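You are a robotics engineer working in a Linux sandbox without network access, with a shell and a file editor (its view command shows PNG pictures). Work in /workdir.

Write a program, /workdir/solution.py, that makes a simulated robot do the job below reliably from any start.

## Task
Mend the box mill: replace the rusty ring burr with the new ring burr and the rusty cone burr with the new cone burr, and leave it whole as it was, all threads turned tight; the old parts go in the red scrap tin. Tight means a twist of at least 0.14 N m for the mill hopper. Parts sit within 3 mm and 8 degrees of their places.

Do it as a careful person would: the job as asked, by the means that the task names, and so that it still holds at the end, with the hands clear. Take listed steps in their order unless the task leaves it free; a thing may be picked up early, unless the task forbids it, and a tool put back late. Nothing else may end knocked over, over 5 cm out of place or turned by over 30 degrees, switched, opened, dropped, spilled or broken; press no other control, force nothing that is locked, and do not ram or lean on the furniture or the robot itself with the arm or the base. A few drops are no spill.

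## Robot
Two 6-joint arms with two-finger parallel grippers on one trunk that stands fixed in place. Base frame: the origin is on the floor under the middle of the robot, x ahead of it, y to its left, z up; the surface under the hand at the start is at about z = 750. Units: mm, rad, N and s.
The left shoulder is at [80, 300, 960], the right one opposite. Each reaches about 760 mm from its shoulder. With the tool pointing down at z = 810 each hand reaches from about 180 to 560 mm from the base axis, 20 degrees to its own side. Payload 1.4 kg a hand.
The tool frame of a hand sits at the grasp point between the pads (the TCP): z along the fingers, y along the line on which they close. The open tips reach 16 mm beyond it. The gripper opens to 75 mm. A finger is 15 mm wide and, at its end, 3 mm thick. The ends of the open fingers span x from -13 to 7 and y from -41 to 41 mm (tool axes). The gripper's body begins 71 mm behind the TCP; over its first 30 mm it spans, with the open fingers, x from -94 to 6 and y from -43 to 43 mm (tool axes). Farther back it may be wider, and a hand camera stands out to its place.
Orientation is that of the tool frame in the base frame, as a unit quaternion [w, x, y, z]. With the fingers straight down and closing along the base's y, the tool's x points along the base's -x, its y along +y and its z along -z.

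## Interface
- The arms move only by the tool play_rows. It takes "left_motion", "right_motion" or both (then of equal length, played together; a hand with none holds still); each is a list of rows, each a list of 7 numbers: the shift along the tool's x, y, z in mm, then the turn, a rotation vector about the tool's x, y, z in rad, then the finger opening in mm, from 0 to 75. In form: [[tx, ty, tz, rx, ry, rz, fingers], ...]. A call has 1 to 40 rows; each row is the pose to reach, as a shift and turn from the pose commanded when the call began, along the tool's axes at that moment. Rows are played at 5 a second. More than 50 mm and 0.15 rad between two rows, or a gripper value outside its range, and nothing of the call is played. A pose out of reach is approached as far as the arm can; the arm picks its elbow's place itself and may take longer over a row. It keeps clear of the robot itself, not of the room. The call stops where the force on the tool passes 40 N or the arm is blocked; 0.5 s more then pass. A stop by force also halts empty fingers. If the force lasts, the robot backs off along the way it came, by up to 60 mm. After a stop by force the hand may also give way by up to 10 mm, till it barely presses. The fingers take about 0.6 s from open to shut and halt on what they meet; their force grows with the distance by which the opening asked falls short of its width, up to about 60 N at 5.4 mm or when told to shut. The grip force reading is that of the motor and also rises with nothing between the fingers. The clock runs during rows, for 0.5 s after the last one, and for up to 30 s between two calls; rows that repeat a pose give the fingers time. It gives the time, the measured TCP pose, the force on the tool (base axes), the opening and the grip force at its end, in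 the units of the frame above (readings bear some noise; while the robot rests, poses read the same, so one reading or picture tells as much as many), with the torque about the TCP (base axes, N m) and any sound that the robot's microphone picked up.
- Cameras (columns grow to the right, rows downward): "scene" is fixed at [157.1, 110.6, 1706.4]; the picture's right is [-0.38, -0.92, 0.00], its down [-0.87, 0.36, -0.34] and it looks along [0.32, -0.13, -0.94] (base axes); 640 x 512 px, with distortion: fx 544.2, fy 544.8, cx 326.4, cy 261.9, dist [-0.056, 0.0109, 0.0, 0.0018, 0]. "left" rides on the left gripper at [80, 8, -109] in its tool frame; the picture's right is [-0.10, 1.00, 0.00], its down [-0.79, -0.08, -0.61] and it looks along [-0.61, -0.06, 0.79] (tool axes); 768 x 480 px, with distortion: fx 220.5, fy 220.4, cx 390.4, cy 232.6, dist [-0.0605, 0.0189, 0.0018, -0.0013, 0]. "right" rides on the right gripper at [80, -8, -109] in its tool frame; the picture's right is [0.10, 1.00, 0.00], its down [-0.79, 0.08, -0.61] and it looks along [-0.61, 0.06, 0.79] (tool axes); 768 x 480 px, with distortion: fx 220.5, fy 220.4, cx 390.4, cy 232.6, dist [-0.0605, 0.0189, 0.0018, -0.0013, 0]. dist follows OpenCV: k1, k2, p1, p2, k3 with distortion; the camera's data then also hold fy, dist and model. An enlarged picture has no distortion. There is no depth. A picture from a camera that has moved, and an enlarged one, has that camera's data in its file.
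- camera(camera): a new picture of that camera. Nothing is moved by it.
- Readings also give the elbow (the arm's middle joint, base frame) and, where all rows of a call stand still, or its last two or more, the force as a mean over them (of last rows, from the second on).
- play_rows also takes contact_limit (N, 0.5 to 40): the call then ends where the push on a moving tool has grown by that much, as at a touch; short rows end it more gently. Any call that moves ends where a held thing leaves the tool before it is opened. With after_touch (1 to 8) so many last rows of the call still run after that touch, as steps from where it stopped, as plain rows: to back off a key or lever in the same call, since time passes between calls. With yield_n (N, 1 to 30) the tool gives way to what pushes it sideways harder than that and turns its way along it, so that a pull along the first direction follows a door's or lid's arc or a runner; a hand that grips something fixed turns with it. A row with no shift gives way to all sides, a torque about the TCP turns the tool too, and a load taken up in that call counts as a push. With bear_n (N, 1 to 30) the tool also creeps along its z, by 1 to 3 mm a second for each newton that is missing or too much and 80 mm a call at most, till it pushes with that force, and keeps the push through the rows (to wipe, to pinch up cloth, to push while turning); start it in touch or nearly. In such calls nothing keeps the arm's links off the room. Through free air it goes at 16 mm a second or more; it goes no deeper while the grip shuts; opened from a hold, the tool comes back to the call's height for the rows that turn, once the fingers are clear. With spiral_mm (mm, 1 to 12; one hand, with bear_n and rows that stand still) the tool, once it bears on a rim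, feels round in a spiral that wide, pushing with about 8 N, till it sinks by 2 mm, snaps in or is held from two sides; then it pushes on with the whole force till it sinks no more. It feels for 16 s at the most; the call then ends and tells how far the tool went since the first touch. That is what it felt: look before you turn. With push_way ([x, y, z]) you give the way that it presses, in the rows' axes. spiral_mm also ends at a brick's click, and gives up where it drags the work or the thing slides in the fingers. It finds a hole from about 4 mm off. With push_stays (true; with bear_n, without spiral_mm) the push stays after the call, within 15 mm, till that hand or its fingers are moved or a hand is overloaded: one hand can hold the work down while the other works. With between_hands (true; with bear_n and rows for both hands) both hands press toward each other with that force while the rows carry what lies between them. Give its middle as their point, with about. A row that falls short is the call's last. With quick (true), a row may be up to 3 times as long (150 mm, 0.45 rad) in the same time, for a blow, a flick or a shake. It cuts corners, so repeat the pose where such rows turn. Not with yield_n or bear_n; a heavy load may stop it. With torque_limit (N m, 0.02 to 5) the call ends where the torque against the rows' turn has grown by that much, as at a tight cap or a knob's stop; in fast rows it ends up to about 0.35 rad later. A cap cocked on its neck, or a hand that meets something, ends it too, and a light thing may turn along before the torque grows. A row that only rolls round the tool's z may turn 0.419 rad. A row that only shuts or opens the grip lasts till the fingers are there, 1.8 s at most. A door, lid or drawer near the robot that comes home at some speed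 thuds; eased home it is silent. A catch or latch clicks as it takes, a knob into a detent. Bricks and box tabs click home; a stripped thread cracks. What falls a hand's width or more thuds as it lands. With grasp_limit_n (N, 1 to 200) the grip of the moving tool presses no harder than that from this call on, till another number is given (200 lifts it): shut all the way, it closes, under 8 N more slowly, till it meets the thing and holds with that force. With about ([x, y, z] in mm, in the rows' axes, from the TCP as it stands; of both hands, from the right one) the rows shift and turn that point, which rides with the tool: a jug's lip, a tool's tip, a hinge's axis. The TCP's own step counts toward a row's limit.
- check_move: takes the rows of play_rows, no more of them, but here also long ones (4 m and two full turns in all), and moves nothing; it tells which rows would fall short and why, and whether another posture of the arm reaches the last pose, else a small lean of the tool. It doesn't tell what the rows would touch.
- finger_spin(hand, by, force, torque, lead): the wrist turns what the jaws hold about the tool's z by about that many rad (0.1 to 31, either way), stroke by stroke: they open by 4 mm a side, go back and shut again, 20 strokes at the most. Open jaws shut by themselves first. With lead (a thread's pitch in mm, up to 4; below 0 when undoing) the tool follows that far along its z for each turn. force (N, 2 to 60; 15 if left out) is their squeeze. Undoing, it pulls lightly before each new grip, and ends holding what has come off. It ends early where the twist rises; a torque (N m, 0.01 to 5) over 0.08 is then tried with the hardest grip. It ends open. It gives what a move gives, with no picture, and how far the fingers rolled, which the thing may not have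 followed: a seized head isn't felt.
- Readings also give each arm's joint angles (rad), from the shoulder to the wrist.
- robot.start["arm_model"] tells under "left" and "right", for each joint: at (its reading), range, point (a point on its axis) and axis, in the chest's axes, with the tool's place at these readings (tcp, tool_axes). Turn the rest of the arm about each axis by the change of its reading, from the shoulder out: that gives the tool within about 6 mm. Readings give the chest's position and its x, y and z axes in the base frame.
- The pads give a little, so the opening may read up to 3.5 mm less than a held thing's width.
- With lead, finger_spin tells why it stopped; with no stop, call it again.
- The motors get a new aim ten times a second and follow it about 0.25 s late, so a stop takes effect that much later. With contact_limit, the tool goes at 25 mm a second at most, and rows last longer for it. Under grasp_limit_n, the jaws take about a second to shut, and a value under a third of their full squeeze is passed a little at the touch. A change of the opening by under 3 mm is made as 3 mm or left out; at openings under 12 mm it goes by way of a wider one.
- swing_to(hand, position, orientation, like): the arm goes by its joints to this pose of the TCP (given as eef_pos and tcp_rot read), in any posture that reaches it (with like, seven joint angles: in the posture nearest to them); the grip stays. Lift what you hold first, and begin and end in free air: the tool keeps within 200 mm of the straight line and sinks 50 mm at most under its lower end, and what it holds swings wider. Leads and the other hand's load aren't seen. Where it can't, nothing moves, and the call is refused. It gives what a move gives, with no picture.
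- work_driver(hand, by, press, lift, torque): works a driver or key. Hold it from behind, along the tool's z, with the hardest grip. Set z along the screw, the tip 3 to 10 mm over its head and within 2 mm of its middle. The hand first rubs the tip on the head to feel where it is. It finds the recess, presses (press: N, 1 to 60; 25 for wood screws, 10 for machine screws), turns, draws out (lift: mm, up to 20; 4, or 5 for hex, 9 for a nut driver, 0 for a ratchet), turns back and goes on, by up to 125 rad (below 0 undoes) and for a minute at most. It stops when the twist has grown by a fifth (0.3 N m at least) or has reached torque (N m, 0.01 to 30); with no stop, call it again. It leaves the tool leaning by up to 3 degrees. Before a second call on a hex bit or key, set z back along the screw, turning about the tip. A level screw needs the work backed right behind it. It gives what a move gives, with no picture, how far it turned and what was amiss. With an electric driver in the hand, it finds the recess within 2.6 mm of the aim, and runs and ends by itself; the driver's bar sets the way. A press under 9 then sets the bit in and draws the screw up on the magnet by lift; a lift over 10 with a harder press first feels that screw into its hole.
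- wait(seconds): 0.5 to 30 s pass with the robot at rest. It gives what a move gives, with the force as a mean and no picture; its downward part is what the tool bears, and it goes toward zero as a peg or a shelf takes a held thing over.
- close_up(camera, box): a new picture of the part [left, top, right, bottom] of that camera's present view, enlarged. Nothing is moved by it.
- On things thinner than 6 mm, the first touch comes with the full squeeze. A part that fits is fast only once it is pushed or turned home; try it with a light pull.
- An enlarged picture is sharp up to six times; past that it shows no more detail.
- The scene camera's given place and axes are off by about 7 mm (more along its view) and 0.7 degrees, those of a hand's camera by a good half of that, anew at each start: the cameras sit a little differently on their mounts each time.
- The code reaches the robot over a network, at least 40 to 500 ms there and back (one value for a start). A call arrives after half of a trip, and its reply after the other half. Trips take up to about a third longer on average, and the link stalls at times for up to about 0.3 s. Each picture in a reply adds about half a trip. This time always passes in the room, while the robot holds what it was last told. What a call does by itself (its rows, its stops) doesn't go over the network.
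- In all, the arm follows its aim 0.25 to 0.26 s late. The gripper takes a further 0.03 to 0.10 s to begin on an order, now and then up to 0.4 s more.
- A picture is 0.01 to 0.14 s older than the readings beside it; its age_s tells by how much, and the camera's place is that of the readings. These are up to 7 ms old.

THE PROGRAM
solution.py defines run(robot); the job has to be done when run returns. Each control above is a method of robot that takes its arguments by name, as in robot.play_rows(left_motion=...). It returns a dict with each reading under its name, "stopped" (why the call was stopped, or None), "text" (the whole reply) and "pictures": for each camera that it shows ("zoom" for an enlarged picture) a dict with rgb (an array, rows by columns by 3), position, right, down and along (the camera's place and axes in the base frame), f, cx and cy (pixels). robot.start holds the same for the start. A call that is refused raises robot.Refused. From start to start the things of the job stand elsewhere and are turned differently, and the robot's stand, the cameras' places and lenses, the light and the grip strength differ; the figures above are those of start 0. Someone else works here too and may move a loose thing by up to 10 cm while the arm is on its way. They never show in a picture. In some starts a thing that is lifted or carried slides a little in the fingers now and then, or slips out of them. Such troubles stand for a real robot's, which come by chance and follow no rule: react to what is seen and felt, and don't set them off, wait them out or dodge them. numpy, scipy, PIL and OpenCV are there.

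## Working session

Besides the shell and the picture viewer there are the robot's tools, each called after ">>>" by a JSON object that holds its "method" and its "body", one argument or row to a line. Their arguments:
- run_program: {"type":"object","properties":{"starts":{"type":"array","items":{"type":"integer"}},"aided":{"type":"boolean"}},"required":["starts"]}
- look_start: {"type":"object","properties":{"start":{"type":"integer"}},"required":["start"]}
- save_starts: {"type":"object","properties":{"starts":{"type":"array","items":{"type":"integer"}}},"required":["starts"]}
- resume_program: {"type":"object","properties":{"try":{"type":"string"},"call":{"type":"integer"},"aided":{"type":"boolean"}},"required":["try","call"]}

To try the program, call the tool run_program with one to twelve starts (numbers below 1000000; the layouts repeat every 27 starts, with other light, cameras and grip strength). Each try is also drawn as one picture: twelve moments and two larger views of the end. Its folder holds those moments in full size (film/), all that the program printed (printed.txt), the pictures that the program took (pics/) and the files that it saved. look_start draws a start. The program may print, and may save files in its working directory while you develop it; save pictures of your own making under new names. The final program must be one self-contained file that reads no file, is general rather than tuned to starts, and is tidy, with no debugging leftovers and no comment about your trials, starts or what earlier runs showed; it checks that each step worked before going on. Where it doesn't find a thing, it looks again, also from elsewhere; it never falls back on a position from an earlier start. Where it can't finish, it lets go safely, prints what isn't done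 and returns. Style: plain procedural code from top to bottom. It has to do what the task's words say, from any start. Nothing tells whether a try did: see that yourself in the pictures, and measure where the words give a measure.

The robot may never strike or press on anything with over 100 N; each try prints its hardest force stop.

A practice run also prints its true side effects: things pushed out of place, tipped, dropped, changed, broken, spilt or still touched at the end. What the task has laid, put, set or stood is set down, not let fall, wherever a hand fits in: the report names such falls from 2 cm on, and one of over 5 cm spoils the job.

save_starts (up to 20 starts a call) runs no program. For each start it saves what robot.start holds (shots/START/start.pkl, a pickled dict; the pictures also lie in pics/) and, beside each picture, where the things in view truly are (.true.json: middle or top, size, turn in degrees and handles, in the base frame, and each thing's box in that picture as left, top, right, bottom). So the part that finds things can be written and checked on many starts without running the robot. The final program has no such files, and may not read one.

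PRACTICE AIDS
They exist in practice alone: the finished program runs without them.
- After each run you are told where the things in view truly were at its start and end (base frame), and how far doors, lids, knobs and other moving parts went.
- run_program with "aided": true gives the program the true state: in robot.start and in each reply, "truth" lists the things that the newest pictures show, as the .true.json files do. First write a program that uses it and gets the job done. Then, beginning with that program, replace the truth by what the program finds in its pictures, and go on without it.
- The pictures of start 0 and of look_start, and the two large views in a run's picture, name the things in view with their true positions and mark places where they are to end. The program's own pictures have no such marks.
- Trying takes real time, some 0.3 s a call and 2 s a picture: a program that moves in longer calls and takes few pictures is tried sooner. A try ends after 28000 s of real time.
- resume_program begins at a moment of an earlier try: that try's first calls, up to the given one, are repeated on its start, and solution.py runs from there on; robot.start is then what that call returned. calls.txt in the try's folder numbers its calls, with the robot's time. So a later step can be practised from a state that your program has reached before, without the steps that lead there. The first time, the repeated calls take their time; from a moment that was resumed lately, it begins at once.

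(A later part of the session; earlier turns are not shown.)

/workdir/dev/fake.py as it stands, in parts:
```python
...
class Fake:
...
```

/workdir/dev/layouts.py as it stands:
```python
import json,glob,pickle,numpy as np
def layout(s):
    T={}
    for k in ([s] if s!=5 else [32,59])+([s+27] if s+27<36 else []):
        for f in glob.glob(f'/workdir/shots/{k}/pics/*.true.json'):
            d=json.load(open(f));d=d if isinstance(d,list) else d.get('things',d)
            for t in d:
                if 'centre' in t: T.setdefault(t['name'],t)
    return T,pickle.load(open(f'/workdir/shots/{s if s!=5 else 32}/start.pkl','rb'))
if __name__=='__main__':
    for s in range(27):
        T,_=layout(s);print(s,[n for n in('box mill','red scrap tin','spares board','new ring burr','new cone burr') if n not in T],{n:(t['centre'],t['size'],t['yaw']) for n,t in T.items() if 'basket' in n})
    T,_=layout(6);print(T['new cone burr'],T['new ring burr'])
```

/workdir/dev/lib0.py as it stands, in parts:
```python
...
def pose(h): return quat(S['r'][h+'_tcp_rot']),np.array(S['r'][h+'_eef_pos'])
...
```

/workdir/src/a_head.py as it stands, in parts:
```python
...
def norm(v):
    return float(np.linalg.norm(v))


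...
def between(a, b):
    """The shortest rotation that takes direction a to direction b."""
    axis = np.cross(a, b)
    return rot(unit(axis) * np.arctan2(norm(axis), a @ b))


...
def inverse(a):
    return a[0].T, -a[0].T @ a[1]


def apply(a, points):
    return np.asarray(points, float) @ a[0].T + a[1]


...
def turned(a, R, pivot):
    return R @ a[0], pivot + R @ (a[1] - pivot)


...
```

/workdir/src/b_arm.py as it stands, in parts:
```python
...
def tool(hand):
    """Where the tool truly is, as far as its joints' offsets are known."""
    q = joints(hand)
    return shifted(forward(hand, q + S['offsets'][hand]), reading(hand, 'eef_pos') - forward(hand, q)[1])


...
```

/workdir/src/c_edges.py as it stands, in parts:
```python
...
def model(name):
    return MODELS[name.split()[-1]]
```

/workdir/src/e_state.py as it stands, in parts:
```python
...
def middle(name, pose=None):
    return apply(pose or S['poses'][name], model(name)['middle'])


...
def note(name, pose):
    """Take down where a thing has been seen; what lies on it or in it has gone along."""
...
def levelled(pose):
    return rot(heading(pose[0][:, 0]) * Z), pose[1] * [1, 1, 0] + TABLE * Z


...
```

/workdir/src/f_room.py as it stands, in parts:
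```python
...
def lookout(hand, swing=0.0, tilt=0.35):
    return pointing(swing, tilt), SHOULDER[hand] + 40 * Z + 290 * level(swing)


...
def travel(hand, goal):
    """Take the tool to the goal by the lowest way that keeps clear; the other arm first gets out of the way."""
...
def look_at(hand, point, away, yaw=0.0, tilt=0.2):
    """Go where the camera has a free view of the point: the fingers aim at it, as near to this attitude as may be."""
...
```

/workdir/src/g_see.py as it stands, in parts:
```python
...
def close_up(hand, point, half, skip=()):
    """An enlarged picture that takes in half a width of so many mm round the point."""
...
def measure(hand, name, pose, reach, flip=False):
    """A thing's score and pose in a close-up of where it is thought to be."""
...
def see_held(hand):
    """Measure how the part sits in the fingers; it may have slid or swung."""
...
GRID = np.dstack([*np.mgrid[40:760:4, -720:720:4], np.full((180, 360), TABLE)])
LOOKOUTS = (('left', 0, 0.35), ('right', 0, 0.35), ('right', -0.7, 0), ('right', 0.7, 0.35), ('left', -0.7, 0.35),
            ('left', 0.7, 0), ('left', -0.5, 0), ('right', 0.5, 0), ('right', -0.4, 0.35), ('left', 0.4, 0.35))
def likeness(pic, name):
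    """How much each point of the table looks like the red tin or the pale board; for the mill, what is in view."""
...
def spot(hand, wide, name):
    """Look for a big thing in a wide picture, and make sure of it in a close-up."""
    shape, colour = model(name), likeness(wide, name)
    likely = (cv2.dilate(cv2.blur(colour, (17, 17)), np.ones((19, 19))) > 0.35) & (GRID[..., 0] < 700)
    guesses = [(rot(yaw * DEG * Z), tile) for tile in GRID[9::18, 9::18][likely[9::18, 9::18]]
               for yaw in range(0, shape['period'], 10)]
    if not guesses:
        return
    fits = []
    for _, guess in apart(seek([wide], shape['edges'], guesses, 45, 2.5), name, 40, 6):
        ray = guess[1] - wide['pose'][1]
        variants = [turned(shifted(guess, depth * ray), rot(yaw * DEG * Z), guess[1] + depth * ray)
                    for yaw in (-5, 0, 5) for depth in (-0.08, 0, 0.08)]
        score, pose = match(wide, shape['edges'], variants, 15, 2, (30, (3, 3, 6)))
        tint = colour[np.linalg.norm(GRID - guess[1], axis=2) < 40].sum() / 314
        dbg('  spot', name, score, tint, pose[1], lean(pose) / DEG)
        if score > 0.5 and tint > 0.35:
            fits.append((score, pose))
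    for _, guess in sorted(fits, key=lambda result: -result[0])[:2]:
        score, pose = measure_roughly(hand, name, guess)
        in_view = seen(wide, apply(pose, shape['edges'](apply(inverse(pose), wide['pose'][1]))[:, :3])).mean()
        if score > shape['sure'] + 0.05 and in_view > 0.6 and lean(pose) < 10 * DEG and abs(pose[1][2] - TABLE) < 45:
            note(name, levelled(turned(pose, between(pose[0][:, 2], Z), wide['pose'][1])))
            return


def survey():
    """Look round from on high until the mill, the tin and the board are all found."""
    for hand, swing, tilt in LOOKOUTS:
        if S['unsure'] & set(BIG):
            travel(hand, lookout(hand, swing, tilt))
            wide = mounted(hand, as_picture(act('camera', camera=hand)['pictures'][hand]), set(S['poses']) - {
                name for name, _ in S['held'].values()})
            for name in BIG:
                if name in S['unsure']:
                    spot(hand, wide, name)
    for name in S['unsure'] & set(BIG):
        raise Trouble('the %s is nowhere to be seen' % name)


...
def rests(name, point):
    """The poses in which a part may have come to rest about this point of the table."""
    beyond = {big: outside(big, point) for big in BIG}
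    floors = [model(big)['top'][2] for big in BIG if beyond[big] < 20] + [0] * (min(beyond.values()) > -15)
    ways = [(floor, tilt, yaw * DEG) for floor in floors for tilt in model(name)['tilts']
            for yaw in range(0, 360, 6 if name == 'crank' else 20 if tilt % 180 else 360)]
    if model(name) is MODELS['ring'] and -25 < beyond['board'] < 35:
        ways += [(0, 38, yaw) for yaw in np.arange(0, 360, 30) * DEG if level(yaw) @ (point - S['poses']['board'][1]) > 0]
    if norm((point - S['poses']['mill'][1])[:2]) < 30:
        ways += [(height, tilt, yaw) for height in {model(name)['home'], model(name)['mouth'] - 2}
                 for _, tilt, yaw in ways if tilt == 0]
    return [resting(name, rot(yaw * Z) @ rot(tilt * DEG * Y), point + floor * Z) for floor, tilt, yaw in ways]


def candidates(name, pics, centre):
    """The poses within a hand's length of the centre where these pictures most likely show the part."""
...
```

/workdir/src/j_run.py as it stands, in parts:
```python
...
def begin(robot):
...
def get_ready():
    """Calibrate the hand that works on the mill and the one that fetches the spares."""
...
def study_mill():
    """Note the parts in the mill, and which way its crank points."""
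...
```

```bash
cd /workdir; for s in 0 6 2; do echo "#### $s"; grep -v travel runs/023_start$s/out.txt | cut -c1-170 | head -60; done
```

```text
#### 0
[0] ===== find the things 0.0
[2]   spot mill 0.58 1.0 [449.57 226.48 745.08] 2.37
[2]   spot mill 0.6 1.01 [ 681.01 -539.44  755.96] 10.69
[2]   spot mill 0.49 1.0 [ 648.18 -580.99  749.67] 8.67
[2]   spot mill 0.43 1.0 [441.42 231.17 711.9 ] 1.12
[2]   spot mill 0.3 1.0 [425.68 113.01 728.34] 2.17
[2]   spot mill 0.49 1.01 [ 643.35 -287.74  767.65] 3.27
[3]   rough mill 0.54 moved [-26.5   4.6   2.4   0.7   1.   -0.8] at [ 654.5 -534.8  758.4]
[4]   rough mill 0.71 moved [ 3.  -0.6 -2.3 -0.4 -0.4 -1. ] at [452.6 225.8 742.7]
[4]   spot tin 0.85 0.95 [523.46  22.36 740.48] 3.37
[4]   spot tin 0.47 0.04 [619.79  60.65 741.15] 2.55
[4]   spot tin 0.56 0.99 [565.93 -54.08 711.86] 0.7
[4]   spot tin 0.61 0.98 [517.6  -26.32 722.16] 0.21
[4]   spot tin 0.39 0.0 [413.44 115.26 759.98] 1.63
[4]   spot tin 0.59 0.0 [602.62 101.79 751.31] 1.07
[5]   rough tin 0.82 moved [ 6.4 -6.2 -3.2  3.   2.3  0.1] at [529.9  16.2 737.3]
[5]   spot board 0.85 0.0 [ 456.05 -458.52  775.38] 0.2
[5]   spot board 0.59 0.56 [ 396.48 -142.54  780.32] 2.66
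[5]   spot board 0.65 0.21 [ 502.99 -445.11  782.98] 1.22
[5]   spot board 0.76 0.81 [ 480.62 -234.32  711.44] 3.31
[5]   spot board 0.45 0.01 [396.89 579.37 769.92] 3.8
[5]   spot board 0.37 0.09 [424.3  -86.25 754.29] 0.79
[6]   rough board 0.84 moved [ 3.8 -5.  -4.  -1.6  0.3 -1.2] at [ 484.4 -239.3  707.4]
[8] mount left 0.81 [1.79 2.16 2.85]
[9]   rough mill 0.69 moved [-1.6  4.3  0.1  0.6  1.4 -0.3] at [460.4 225.5 750.1]
[9] offsets left [ 0.01  0.16  0.06 -1.7  -0.27  0.14] miss 0.1 [472.61 221.49 750.11]
[11]   rough mill 0.76 moved [ 2.   0.1 -0.6 -0.3 -0.6  0.3] at [474.6 221.6 749.4]
[11] offsets left [ 0.02 -0.08  0.23 -1.6   0.18  1.81] miss 1.18 [471.37 223.57 750.16]
[13]   rough mill 0.7 moved [-1.7 -1.  -0.7  0.5  0.1  0. ] at [469.7 222.6 749.3]
[13] offsets left [ 0.   -0.16  0.3  -1.75  0.3   2.76] miss 1.9 [471.51 223.2  750.26]
[15]   rough mill 0.68 moved [-0.  -1.6 -0.1 -0.   0.1 -0.1] at [471.5 221.6 749.9]
[15] offsets left [-0.   -0.3   0.43 -1.78  0.34  2.86] miss 2.21 [471.15 222.99 750.33]
[18] mount right 0.85 [-5.33 -0.07 -2.13]
[19]   rough board 0.82 moved [-12.   32.    2.9   1.6  -1.7   6.1] at [ 495.  -192.2  752.9]
[19] offsets right [-0.18  0.13  0.11  1.64  1.36  0.08] miss 0.09 [ 484.05 -202.86  749.94]
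[21]   rough board 0.79 moved [-0.8  1.3 -0.2  0.2 -0.2 -0.2] at [ 483.3 -201.5  749.8]
[21] offsets right [-0.01  0.01  0.23  1.67  1.36 -0.41] miss 0.56 [ 482.62 -201.69  749.97]
[23]   rough board 0.74 moved [ 2.2  0.1  1.3 -0.3 -0.5 -0.1] at [ 484.8 -201.6  751.3]
[23] offsets right [ 0.   -0.12  0.46  1.8   1.44  0.38] miss 0.95 [ 481.42 -201.94  750.  ]
[25]   rough board 0.89 moved [ 0.3  1.2  0.2  0.4 -0.8 -0.1] at [ 481.7 -200.8  750.2]
[25] offsets right [ 0.01 -0.04  0.38  2.04  1.65  1.03] miss 1.49 [ 480.57 -202.58  749.83]
[28]   rough tin 0.96 moved [30.3 -3.9 -1.8 -1.6 -1.1  2.2] at [564.2  11.9 748.2]
[28] ===== find the crank 51.5
[30]   measure mill 0.73 moved [ 0.7 -0.9  1.3 -0.1 -0.2 -0.1] at [471.8 222.1 751.3]
[31]   study crank 0.85 moved [  -0.2    0.3    0.3    0.7   -0.5 -179.9] at [471.2 222.7 892.5]
[31] ===== set the new ring burr ready 54.5
[34]   rough board 0.8 moved [ 0.3 -0.5 -0.5 -0.5  0.6 -0.2] at [ 480.8 -203.1  749.5]
#### 6
[0] ===== find the things 0.0
[2]   spot mill 0.73 1.0 [458.56 346.59 752.32] 0.84
[2]   spot mill 0.48 1.01 [ 657.14 -595.62  717.4 ] 1.81
[2]   spot mill 0.55 0.99 [ 646.36 -536.44  756.92] 7.17
[2]   spot mill 0.65 0.95 [ 535.45 -456.95  778.29] 1.22
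[2]   spot mill 0.36 1.0 [448.25 343.26 708.79] 2.11
[2]   spot mill 0.44 0.69 [354.98 644.92 719.3 ] 1.15
[3]   rough mill 0.82 moved [ 0.4  0.2  0.4 -0.  -0.1 -0. ] at [459.  346.8 752.8]
[3]   spot tin 0.97 1.01 [502.65  33.85 754.05] 1.28
[3]   spot tin 0.77 1.0 [517.26  20.31 714.41] 4.17
[3]   spot tin 0.68 0.0 [ 642.58 -612.11  722.03] 3.3
[3]   spot tin 0.66 0.79 [471.14  35.44 774.63] 2.11
[3]   spot tin 0.61 0.0 [ 503.7  -192.21  725.4 ] 1.72
[3]   spot tin 0.52 0.0 [ 565.47 -186.04  719.36] 1.78
[4]   rough tin 0.98 moved [ 1.2 -0.8 -1.3 -1.  -0.5 -0.5] at [503.8  33.  752.8]
[4]   spot board 0.82 0.9 [ 551.41 -208.8   720.69] 1.18
[4]   spot board 0.48 0.0 [393.1  623.64 766.17] 0.72
[4]   spot board 0.52 0.38 [ 489.54 -143.28  755.22] 1.83
[4]   spot board 0.54 0.0 [342.55 653.99 715.1 ] 1.48
[4]   spot board 0.51 0.01 [406.65 517.35 717.87] 2.15
[4]   spot board 0.41 0.0 [479.47 488.01 758.  ] 0.97
[5]   rough board 0.8 moved [ 7.7 -8.5 -5.8 -1.1  0.4 -0.6] at [ 559.1 -217.3  714.8]
[7] mount left 0.83 [-1.66 -6.54  3.66]
[8]   rough mill 0.81 moved [ 5.5  6.7  3.8  0.5 -1.  -0.1] at [459.4 355.4 753.8]
[8] offsets left [ 0.01  0.28  0.23  0.49 -0.35  0.14] miss 0.02 [453.14 351.58 750.03]
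[10]   rough mill 0.78 moved [-4.2  1.8 -0.7 -0.2  1.1 -0.2] at [448.9 353.4 749.3]
[10] offsets left [-0.02 -0.01  0.63  0.39 -0.89 -2.9 ] miss 0.81 [452.02 351.52 750.12]
[12]   rough mill 0.78 moved [-0.8 -0.7 -0.3  0.2  0.1  0. ] at [451.3 350.8 749.7]
[12] offsets left [ 0.    0.05  0.5   0.38 -0.85 -2.51] miss 1.48 [452.39 351.09 750.16]
[14]   rough mill 0.81 moved [ 0.6 -0.8 -0.5  0.5  0.1 -0.1] at [453.  350.3 749.5]
[14] offsets left [-0.01 -0.12  0.67  0.38 -0.99 -2.56] miss 1.96 [452.   350.03 750.23]
[17] mount right 0.85 [-0.29  1.72  3.42]
[18]   rough board 0.34 moved [41.7 25.5 -0.3 -0.8  2.1 -3.9] at [ 596.5 -187.3  749.7]
Trouble: the views of the board do not agree
[23]   spot board 0.85 0.0 [450.38  47.05 787.77] 5.35
[23]   spot board 0.84 0.89 [ 515.53 -210.49  716.  ] 0.46
[23]   spot board 0.47 0.0 [394.9  626.07 767.7 ] 1.92
[23]   spot board 0.57 0.0 [345.43 660.1  717.59] 1.14
[23]   spot board 0.42 0.01 [437.97 477.61 770.12] 1.31
[23]   spot board 0.42 0.78 [ 508.98 -118.1   753.71] 2.8
[24]   rough board 0.8 moved [ 6.6 -8.3 -5.9 -1.1  0.5 -0.9] at [ 522.1 -218.7  710.1]
[27]   rough board 0.32 moved [-24.7  18.3   7.6   1.1   1.8  -0.1] at [ 499.1 -196.2  757.6]
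Trouble: the views of the board do not agree
[31]   spot board 0.81 0.91 [ 515.98 -209.62  715.91] 0.65
[31]   spot board 0.85 0.0 [443.63  61.93 792.31] 0.23
[31]   spot board 0.49 0.0 [389.63 629.23 764.92] 1.74
[31]   spot board 0.6 0.0 [348.79 659.64 719.09] 1.89
[31]   spot board 0.54 0.26 [ 623.68 -571.8   726.16] 0.33
[31]   spot board 0.44 0.01 [441.59 479.68 768.18] 0.97
[32]   rough board 0.79 moved [ 6.2 -8.3 -5.7 -1.1  0.5 -0.9] at [ 522.2 -217.9  710.2]
[35]   rough board 0.31 moved [-24.1  21.4   5.4   0.8   0.1   0.1] at [ 499.5 -193.3  755.4]
Trouble: the views of the board do not agree
[39]   spot board 0.85 0.9 [ 514.55 -210.92  716.35] 0.29
[39]   spot board 0.87 0.0 [449.24  47.12 789.04] 5.46
[39]   spot board 0.43 0.0 [396.5  625.31 767.17] 1.45
[39]   spot board 0.68 0.04 [ 586.47 -587.11  734.13] 5.54
[39]   spot board 0.62 0.0 [356.77 658.23 718.98] 0.97
[39]   spot board 0.51 0.23 [ 581.99 -472.23  776.7 ] 3.07
[40]   rough board 0.8 moved [ 6.4 -8.2 -5.9 -1.   0.3 -0.8] at [ 521.  -219.1  710.4]
[43]   rough board 0.32 moved [-23.5  20.9   6.4   1.    0.8   0.2] at [ 499.2 -193.8  756.4]
#### 2
[0] ===== find the things 0.0
[2]   spot mill 0.53 0.99 [ 648.68 -513.27  731.1 ] 3.87
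[2]   spot mill 0.54 1.01 [ 583.29 -489.97  750.67] 1.8
[2]   spot mill 0.7 1.0 [522.01 369.42 745.42] 1.51
[2]   spot mill 0.52 1.01 [ 599.41 -522.15  747.95] 7.04
[2]   spot mill 0.44 1.0 [515.24 369.35 704.68] 0.47
[2]   spot mill 0.43 0.97 [606.78 194.68 751.02] 2.71
[3]   rough mill 0.7 moved [-1.1 -0.1  2.7 -0.  -0.7 -0.1] at [520.9 369.3 748.2]
[3]   spot tin 0.94 1.01 [529.25 122.89 751.98] 0.79
[3]   spot tin 0.6 0.11 [ 596.62 -561.56  774.  ] 2.46
[3]   spot tin 0.48 0.0 [724.47  13.   725.84] 2.09
[3]   spot tin 0.52 0.17 [ 675.58 -605.32  752.96] 2.61
[3]   spot tin 0.25 0.0 [690.96  52.1  733.89] 1.78
[3]   spot tin 0.59 0.07 [ 632.29 -644.52  776.19] 0.15
[4]   rough tin 0.98 moved [ 0.9  0.9 -0.9 -0.2 -0.1  0.3] at [530.2 123.8 751. ]
[4]   spot board 0.88 0.94 [ 592.21 -153.3   719.87] 1.59
[4]   spot board 0.54 0.27 [ 608.68 -428.57  786.44] 2.75
[4]   spot board 0.56 0.75 [ 536.04 -126.95  759.55] 2.44
[4]   spot board 0.33 0.01 [481.47  -9.15 729.44] 0.78
[4]   spot board 0.43 0.33 [403.14 614.84 714.82] 2.83
[4]   spot board 0.52 0.0 [682.89 -74.74 751.89] 3.0
[5]   rough board 0.77 moved [ 10.1 -10.1  -7.8  -1.5   0.7  -1.6] at [ 602.3 -163.5  712. ]
[7] mount left 0.88 [-2.31 -1.76  3.97]
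[8]   rough mill 0.73 moved [ 0.8 -1.3  2.1 -0.4 -0.6  0.2] at [524.3 373.3 752.1]
[8] offsets left [ 0.01  0.19  0.12  0.17  0.44 -0.29] miss 0.02 [520.92 375.82 750.02]
[10]   rough mill 0.75 moved [-4.2  0.1 -0.5 -0.4  1.1 -0.4] at [516.7 375.9 749.5]
[10] offsets left [-0.02  0.06  0.32  0.03 -0.2  -3.26] miss 0.79 [521.1  375.06 750.09]
[12]   rough mill 0.71 moved [-0.9 -1.5 -0.6  0.5  0.3 -0.1] at [520.2 373.5 749.4]
[12] offsets left [ 0.   -0.07  0.5  -0.2  -0.04 -2.24] miss 1.87 [521.44 374.43 750.21]
[14]   rough mill 0.85 moved [ 0.7 -2.5  0.1 -0.1 -0.1 -0.2] at [522.1 372.  750.1]
[14] offsets left [-0.   -0.21  0.64 -0.18 -0.02 -2.28] miss 2.24 [520.84 373.93 750.27]
[17] mount right 0.86 [ 2.47 -2.4  -0.26]
[18]   rough board 0.23 moved [-23.4  47.5   2.9  -0.4  -5.9  -5. ] at [589.8 -98.4 752.9]
Trouble: the views of the board do not agree
[22]   spot board 0.88 0.96 [ 570.85 -152.11  716.72] 0.75
[22]   spot board 0.66 0.13 [ 638.66 -574.17  723.68] 4.11
[22]   spot board 0.58 0.27 [ 677.06 -523.51  730.04] 5.29
[22]   spot board 0.51 0.15 [ 535.42 -402.62  780.45] 2.54
[22]   spot board 0.58 0.36 [ 671.23 -511.25  734.95] 5.1
[22]   spot board 0.38 0.11 [404.35 585.13 727.74] 0.14
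[23]   rough board 0.75 moved [ 10.6 -12.2  -9.6  -1.6   0.9  -2. ] at [ 581.4 -164.3  707.1]
[26]   rough board 0.33 moved [-38.8  35.8  -7.   -3.    1.4  -0.6] at [ 552.3 -115.1  743. ]
Trouble: the views of the board do not agree
[30]   spot board 0.88 0.96 [ 570.53 -153.58  716.2 ] 0.83
[30]   spot board 0.63 0.09 [ 610.6  -524.8   743.37] 2.75
[30]   spot board 0.56 0.25 [ 660.23 -494.11  745.17] 1.64
[30]   spot board 0.53 0.15 [ 587.56 -516.09  727.78] 4.83
[30]   spot board 0.57 0.36 [ 666.09 -506.02  735.66] 4.8
[30]   spot board 0.38 0.1 [404.34 584.72 727.58] 0.2
[31]   rough board 0.74 moved [ 11.3 -12.3  -9.4  -1.6   0.9  -1.8] at [ 581.8 -165.8  706.8]
[34]   rough board 0.36 moved [-21.   56.2 -38.2  -1.1   0.3   0.7] at [571.3 -95.6 711.8]
Trouble: the views of the board do not agree
[38]   spot board 0.88 0.95 [ 571.41 -153.18  716.29] 1.04
[38]   spot board 0.64 0.16 [ 590.04 -480.11  762.6 ] 1.91
[38]   spot board 0.58 0.25 [ 662.06 -493.64  748.24] 1.57
[38]   spot board 0.5 0.17 [ 572.15 -471.75  748.14] 0.96
[38]   spot board 0.59 0.32 [ 668.59 -507.09  737.88] 5.04
[38]   spot board 0.5 0.8 [487.72 -69.42 769.35] 0.52
[39]   rough board 0.74 moved [ 10.2 -11.3  -8.9  -1.5   0.9  -2. ] at [ 581.6 -164.5  707.4]
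[42]   rough board 0.52 moved [-18.7  56.5 -41.   -1.1  -2.    0.7] at [573.5 -93.6 709. ]
```

```bash
cd /workdir; export OMP_NUM_THREADS=1; python3 - <<'E'
p='src/g_see.py';s=open(p).read()
s=s.replace("""    shape, colour = model(name), likeness(wide, name)
    likely = (cv2.dilate(cv2.blur(colour, (17, 17)), np.ones((19, 19))) > 0.35) & (GRID[..., 0] < 700)
""","""    shape, colour, eye = model(name), likeness(wide, name), wide['pose'][1]
    likely = cv2.dilate(cv2.blur(colour, (17, 17)), np.ones((19, 19))) > 0.35
    likely &= (GRID[..., 0] < 700) & (np.linalg.norm((GRID - eye)[..., :2], axis=2) < 480)
""")
s=s.replace("ray = guess[1] - wide['pose'][1]","ray = guess[1] - eye")
s=s.replace("""shape['edges'](apply(inverse(pose), wide['pose'][1]))[:, :3])).mean()""","""shape['edges'](apply(inverse(pose), eye))[:, :3])).mean()""")
s=s.replace("""            note(name, levelled(turned(pose, between(pose[0][:, 2], Z), wide['pose'][1])))
""","""            R, foot = turned(pose, between(pose[0][:, 2], Z), eye)
            note(name, levelled((R, eye + (foot - eye) * (eye[2] - TABLE) / (eye[2] - foot[2]))))
""")
s=s.replace('''    """Look round from on high until the mill, the tin and the board are all found."""
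    for hand, swing, tilt in LOOKOUTS:
        if S['unsure'] & set(BIG):
            travel(hand, lookout(hand, swing, tilt))
            wide''','''    """Look round until the mill, the tin and the board are all found: from here if one was lost, then from on high."""
    stations = [(hand, lookout(hand, swing, tilt)) for hand, swing, tilt in LOOKOUTS]
    for hand, station in [(S['busy'], tool(S['busy']))] * bool(S['poses']) + stations:
        if S['unsure'] & set(BIG):
            travel(hand, station)
            wide''')
s=s.replace("[0] * (min(beyond.values()) > -15)","[0] * bool(min(beyond.values()) > -15)")
open(p,'w').write(s)
E
grep -n "\] \* (" src/*.py
```

```text
src/b_arm.py:21:    R = R @ rot(SIDE[hand] * (q[4] - np.pi / 2) * X) @ rot(SIDE[hand] * q[5] * Z) @ DOWN
src/c_edges.py:28:    across *= np.sign((across[:, :2] * (edge[:, :2] - [x, 0])).sum(1))[:, None]
src/d_fit.py:140:            votes[i] += sample(total, moved[None] + r)[0] * (abs(moved).max(1) <= r)
src/g_see.py:79:               for swing in range(-24, 25, 8) for sunk in (0, 4, 8)] + [overturned(name, pose)] * (name == 'new ring')
src/h_plan.py:10:    return Z + 0.6 * BODY[0, beyond.argmax(), :3] * (beyond.max() < 25)
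```

```bash
cd /workdir; export OMP_NUM_THREADS=1; cat > /tmp/t4.py <<'E'
import sys,time; sys.path.insert(0,'/workdir/dev')
import core
real={k:getattr(core,k) for k in ('measure','see_held','candidates','close_up','match')}
from fake import *
r=Fake(0); begin(r); survey(); get_ready(); study_mill()
for k,v in real.items(): setattr(core,k,v)
r.close_up=lambda camera,box: dict(pictures=dict(zoom=r.start['pictures'][camera]))
h='right';look_at(h,middle('board'),150)
p=core.close_up(h,middle('board'),150,['new ring'])
for n in ('new ring','new cone','crank','hopper'):
    t=time.time();S['unsure'].add(n);c=core.candidates(n,[p,p,p],S['poses']['board'][1]);print(n,time.time()-t)
    print(core.measure(h,n,c[0],12,flip=n=='new ring')[0],time.time()-t)
    S['held'][h]=n,(np.diag([1.,-1,-1]),np.array([0,0,27.]));core.see_held(h);del S['held'][h];print(time.time()-t)
print(core.measure(h,'mill',S['poses']['mill'],20)[0]);S['thread']=3;print(core.measure(h,'mill',S['poses']['mill'],20)[0])
E
python3 /tmp/t4.py 2>&1 | tail -22 | cut -c1-200
```

```text
[24] travel left [499.4   44.43 912.91] rise 0 margin 30 rows 19
[26] travel left [434.38 228.82 985.49] rise 0 margin 30 rows 10
[29] travel left [ 314.5   439.03 1000.  ] rise 0 margin 30 rows 10
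[30] travel right [ 458.98 -206.78  905.01] rise 0 margin 30 rows 14
[31]   candidates new ring [   0.91  602.48 -142.87  771.28   81.6 ] [   0.84  561.34 -133.99  771.45   98.45] [   0.63  595.08 -143.28  769.28   98.38] [   0.62  559.3  -134.98  774.08   81.57]
new ring 11.452354907989502
0.5592727970155242 11.739686727523804
12.233577966690063
[31]   candidates new cone [   0.93  570.27 -121.78  758.03   99.3 ] [   0.9   554.53 -129.3   776.68   98.84] [   0.85  583.2  -117.94  757.19   99.36] [   0.59  611.63 -145.63  758.63   97.59]
new cone 7.36324143409729
0.529524472580203 7.599722385406494
8.051458597183228
[31]   candidates crank [  0.77 633.49 -51.68 766.77  10.94] [  0.75 563.26 -94.19 760.67   0.31] [   0.61  555.29 -103.93  760.23    5.37] [   0.41  622.65 -260.65  759.12    2.54]
crank 27.377760410308838
0.47817531655428686 27.620721340179443
28.072741746902466
[31]   candidates hopper [   0.97  579.99 -113.4   775.59   98.03] [   0.97  613.29 -104.04  780.03   97.77] [   0.95  605.71 -106.48  785.95   82.64] [   0.77  597.07 -105.17  781.8    86.48]
hopper 8.184129476547241
0.6827468543804237 8.408167362213135
8.828295469284058
0.18736890102403594
0.26250003818521056
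```

>>> {"method": "run_program", "body": {
  "starts": [0,6,2],
  "aided": true
}}

```text
start 0: the program ran to its end; ended at 634 s after 395 calls; force stops 0; side effects: none; picture: runs/024_start0/film.png
truly, at the start (base frame, mm): box mill middle [465.0, 223.0, 826.0], turned -122.0 degrees; new ring burr middle [485.0, -137.0, 776.0], turned 26.0 degrees; new cone burr middle [478.0, -212.0, 783.0], turned -171.0 degrees; mill hopper middle [465.0, 223.0, 860.0], turned -122.0 degrees; mill crank middle [447.0, 194.0, 906.0], turned -122.0 degrees; rusty ring burr middle [465.0, 223.0, 845.0], turned -122.0 degrees; rusty cone burr middle [465.0, 223.0, 852.0], turned -122.0 degrees; red scrap tin top [550.0, 15.0, 754.0], turned 44.0 degrees; spares board middle [488.0, -200.0, 758.0], turned -90.0 degrees; red scrap tin middle [550.0, 15.0, 764.0], turned 44.0 degrees; shallow washing basket middle [410.0, 690.0, 772.0], turned 0.0 degrees; blue gym shorts middle [420.0, 698.0, 785.0], its own corners (two of the hem, then the upper outer ends) [[451.0, 741.0, 755.0], [353.0, 721.0, 755.0], [354.0, 759.0, 774.0], [430.0, 808.0, 756.0]], the middle of its top edge [334.0, 696.0, 807.0], 21% lying open
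truly, at the end (base frame, mm): box mill middle [462.0, 222.0, 826.0], turned -87.0 degrees; new ring burr middle [463.0, 222.0, 845.0], turned 100.0 degrees; new cone burr middle [463.0, 222.0, 852.0], turned -57.0 degrees; mill hopper middle [462.0, 222.0, 860.0], turned 19.0 degrees; mill crank middle [464.0, 187.0, 906.0], turned -87.0 degrees; rusty ring burr middle [569.0, 15.0, 764.0], turned -103.0 degrees; rusty cone burr middle [526.0, 28.0, 771.0], turned -98.0 degrees; red scrap tin top [550.0, 15.0, 754.0], turned 44.0 degrees; shallow washing basket middle [410.0, 690.0, 772.0], turned 0.0 degrees; spares board middle [488.0, -200.0, 758.0], turned -90.0 degrees

start 6: the program ran to its end; ended at 624 s after 379 calls; force stops 0; side effects: none; picture: runs/024_start6/film.png
truly, at the start (base frame, mm): box mill middle [456.0, 351.0, 826.0], turned -76.0 degrees; new ring burr middle [447.0, -158.0, 776.0], turned -126.0 degrees; new cone burr middle [566.0, -107.0, 759.0], turned 107.0 degrees; mill hopper middle [456.0, 351.0, 860.0], turned -76.0 degrees; mill crank middle [465.0, 317.0, 906.0], turned -76.0 degrees; rusty ring burr middle [456.0, 351.0, 845.0], turned -76.0 degrees; rusty cone burr middle [456.0, 351.0, 852.0], turned -76.0 degrees; red scrap tin top [482.0, 36.0, 754.0], turned 113.0 degrees; spares board middle [488.0, -150.0, 758.0], turned -90.0 degrees; shallow washing basket middle [410.0, 740.0, 772.0], turned 0.0 degrees; blue gym shorts middle [420.0, 748.0, 785.0], its own corners (two of the hem, then the upper outer ends) [[451.0, 791.0, 755.0], [353.0, 771.0, 755.0], [354.0, 809.0, 774.0], [430.0, 858.0, 756.0]], the middle of its top edge [334.0, 746.0, 807.0], 21% lying open; red scrap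 tin middle [482.0, 36.0, 764.0], turned 113.0 degrees
truly, at the end (base frame, mm): box mill middle [456.0, 351.0, 826.0], turned -77.0 degrees; new ring burr middle [455.0, 351.0, 845.0], turned -34.0 degrees; new cone burr middle [456.0, 351.0, 852.0], turned 75.0 degrees; mill hopper middle [456.0, 351.0, 860.0], turned -30.0 degrees; mill crank middle [464.0, 317.0, 906.0], turned -77.0 degrees; rusty ring burr middle [497.0, 3.0, 764.0], turned -131.0 degrees; rusty cone burr middle [472.0, 40.0, 771.0], turned -120.0 degrees; red scrap tin top [482.0, 36.0, 754.0], turned 113.0 degrees; blue gym shorts middle [420.0, 748.0, 785.0], its own corners (two of the hem, then the upper outer ends) [[451.0, 791.0, 755.0], [353.0, 771.0, 755.0], [354.0, 809.0, 774.0], [430.0, 858.0, 756.0]], the middle of its top edge [334.0, 746.0, 807.0], 21% lying open; shallow washing basket middle [410.0, 740.0, 772.0], turned 0.0 degrees; spares board middle [488.0, -150.0, 758.0], turned -90.0 degrees

start 2: the program ran to its end; ended at 853 s after 542 calls; force stops 0; side effects: none; picture: runs/024_start2/film.png
truly, at the start (base frame, mm): box mill middle [522.0, 373.0, 826.0], turned -119.0 degrees; new ring burr middle [481.0, -149.0, 770.0], turned -141.0 degrees; new cone burr middle [555.0, -71.0, 783.0], turned -87.0 degrees; mill hopper middle [522.0, 373.0, 860.0], turned -119.0 degrees; mill crank middle [506.0, 343.0, 906.0], turned -119.0 degrees; rusty ring burr middle [522.0, 373.0, 845.0], turned -119.0 degrees; rusty cone burr middle [522.0, 373.0, 852.0], turned -119.0 degrees; red scrap tin top [521.0, 126.0, 754.0], turned -41.0 degrees; spares board middle [538.0, -100.0, 758.0], turned -90.0 degrees; shallow washing basket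 middle [460.0, 790.0, 772.0], turned 0.0 degrees; blue gym shorts middle [470.0, 798.0, 785.0], its own corners (two of the hem, then the upper outer ends) [[501.0, 841.0, 755.0], [403.0, 821.0, 755.0], [404.0, 859.0, 774.0], [480.0, 908.0, 756.0]], the middle of its top edge [384.0, 796.0, 807.0], 21% lying open
truly, at the end (base frame, mm): box mill middle [522.0, 373.0, 826.0], turned -119.0 degrees; new ring burr middle [522.0, 372.0, 845.0], turned -50.0 degrees; new cone burr middle [522.0, 373.0, 852.0], turned -33.0 degrees; mill hopper middle [522.0, 373.0, 860.0], turned -97.0 degrees; mill crank middle [505.0, 343.0, 906.0], turned -120.0 degrees; rusty ring burr middle [547.0, 105.0, 764.0], turned -178.0 degrees; rusty cone burr middle [516.0, 132.0, 771.0], turned -159.0 degrees; red scrap tin top [521.0, 126.0, 754.0], turned -41.0 degrees; red scrap tin middle [521.0, 126.0, 764.0], turned -41.0 degrees; blue gym shorts middle [470.0, 798.0, 785.0], its own corners (two of the hem, then the upper outer ends) [[501.0, 841.0, 755.0], [403.0, 821.0, 755.0], [404.0, 859.0, 774.0], [480.0, 908.0, 756.0]], the middle of its top edge [384.0, 796.0, 807.0], 21% lying open
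```

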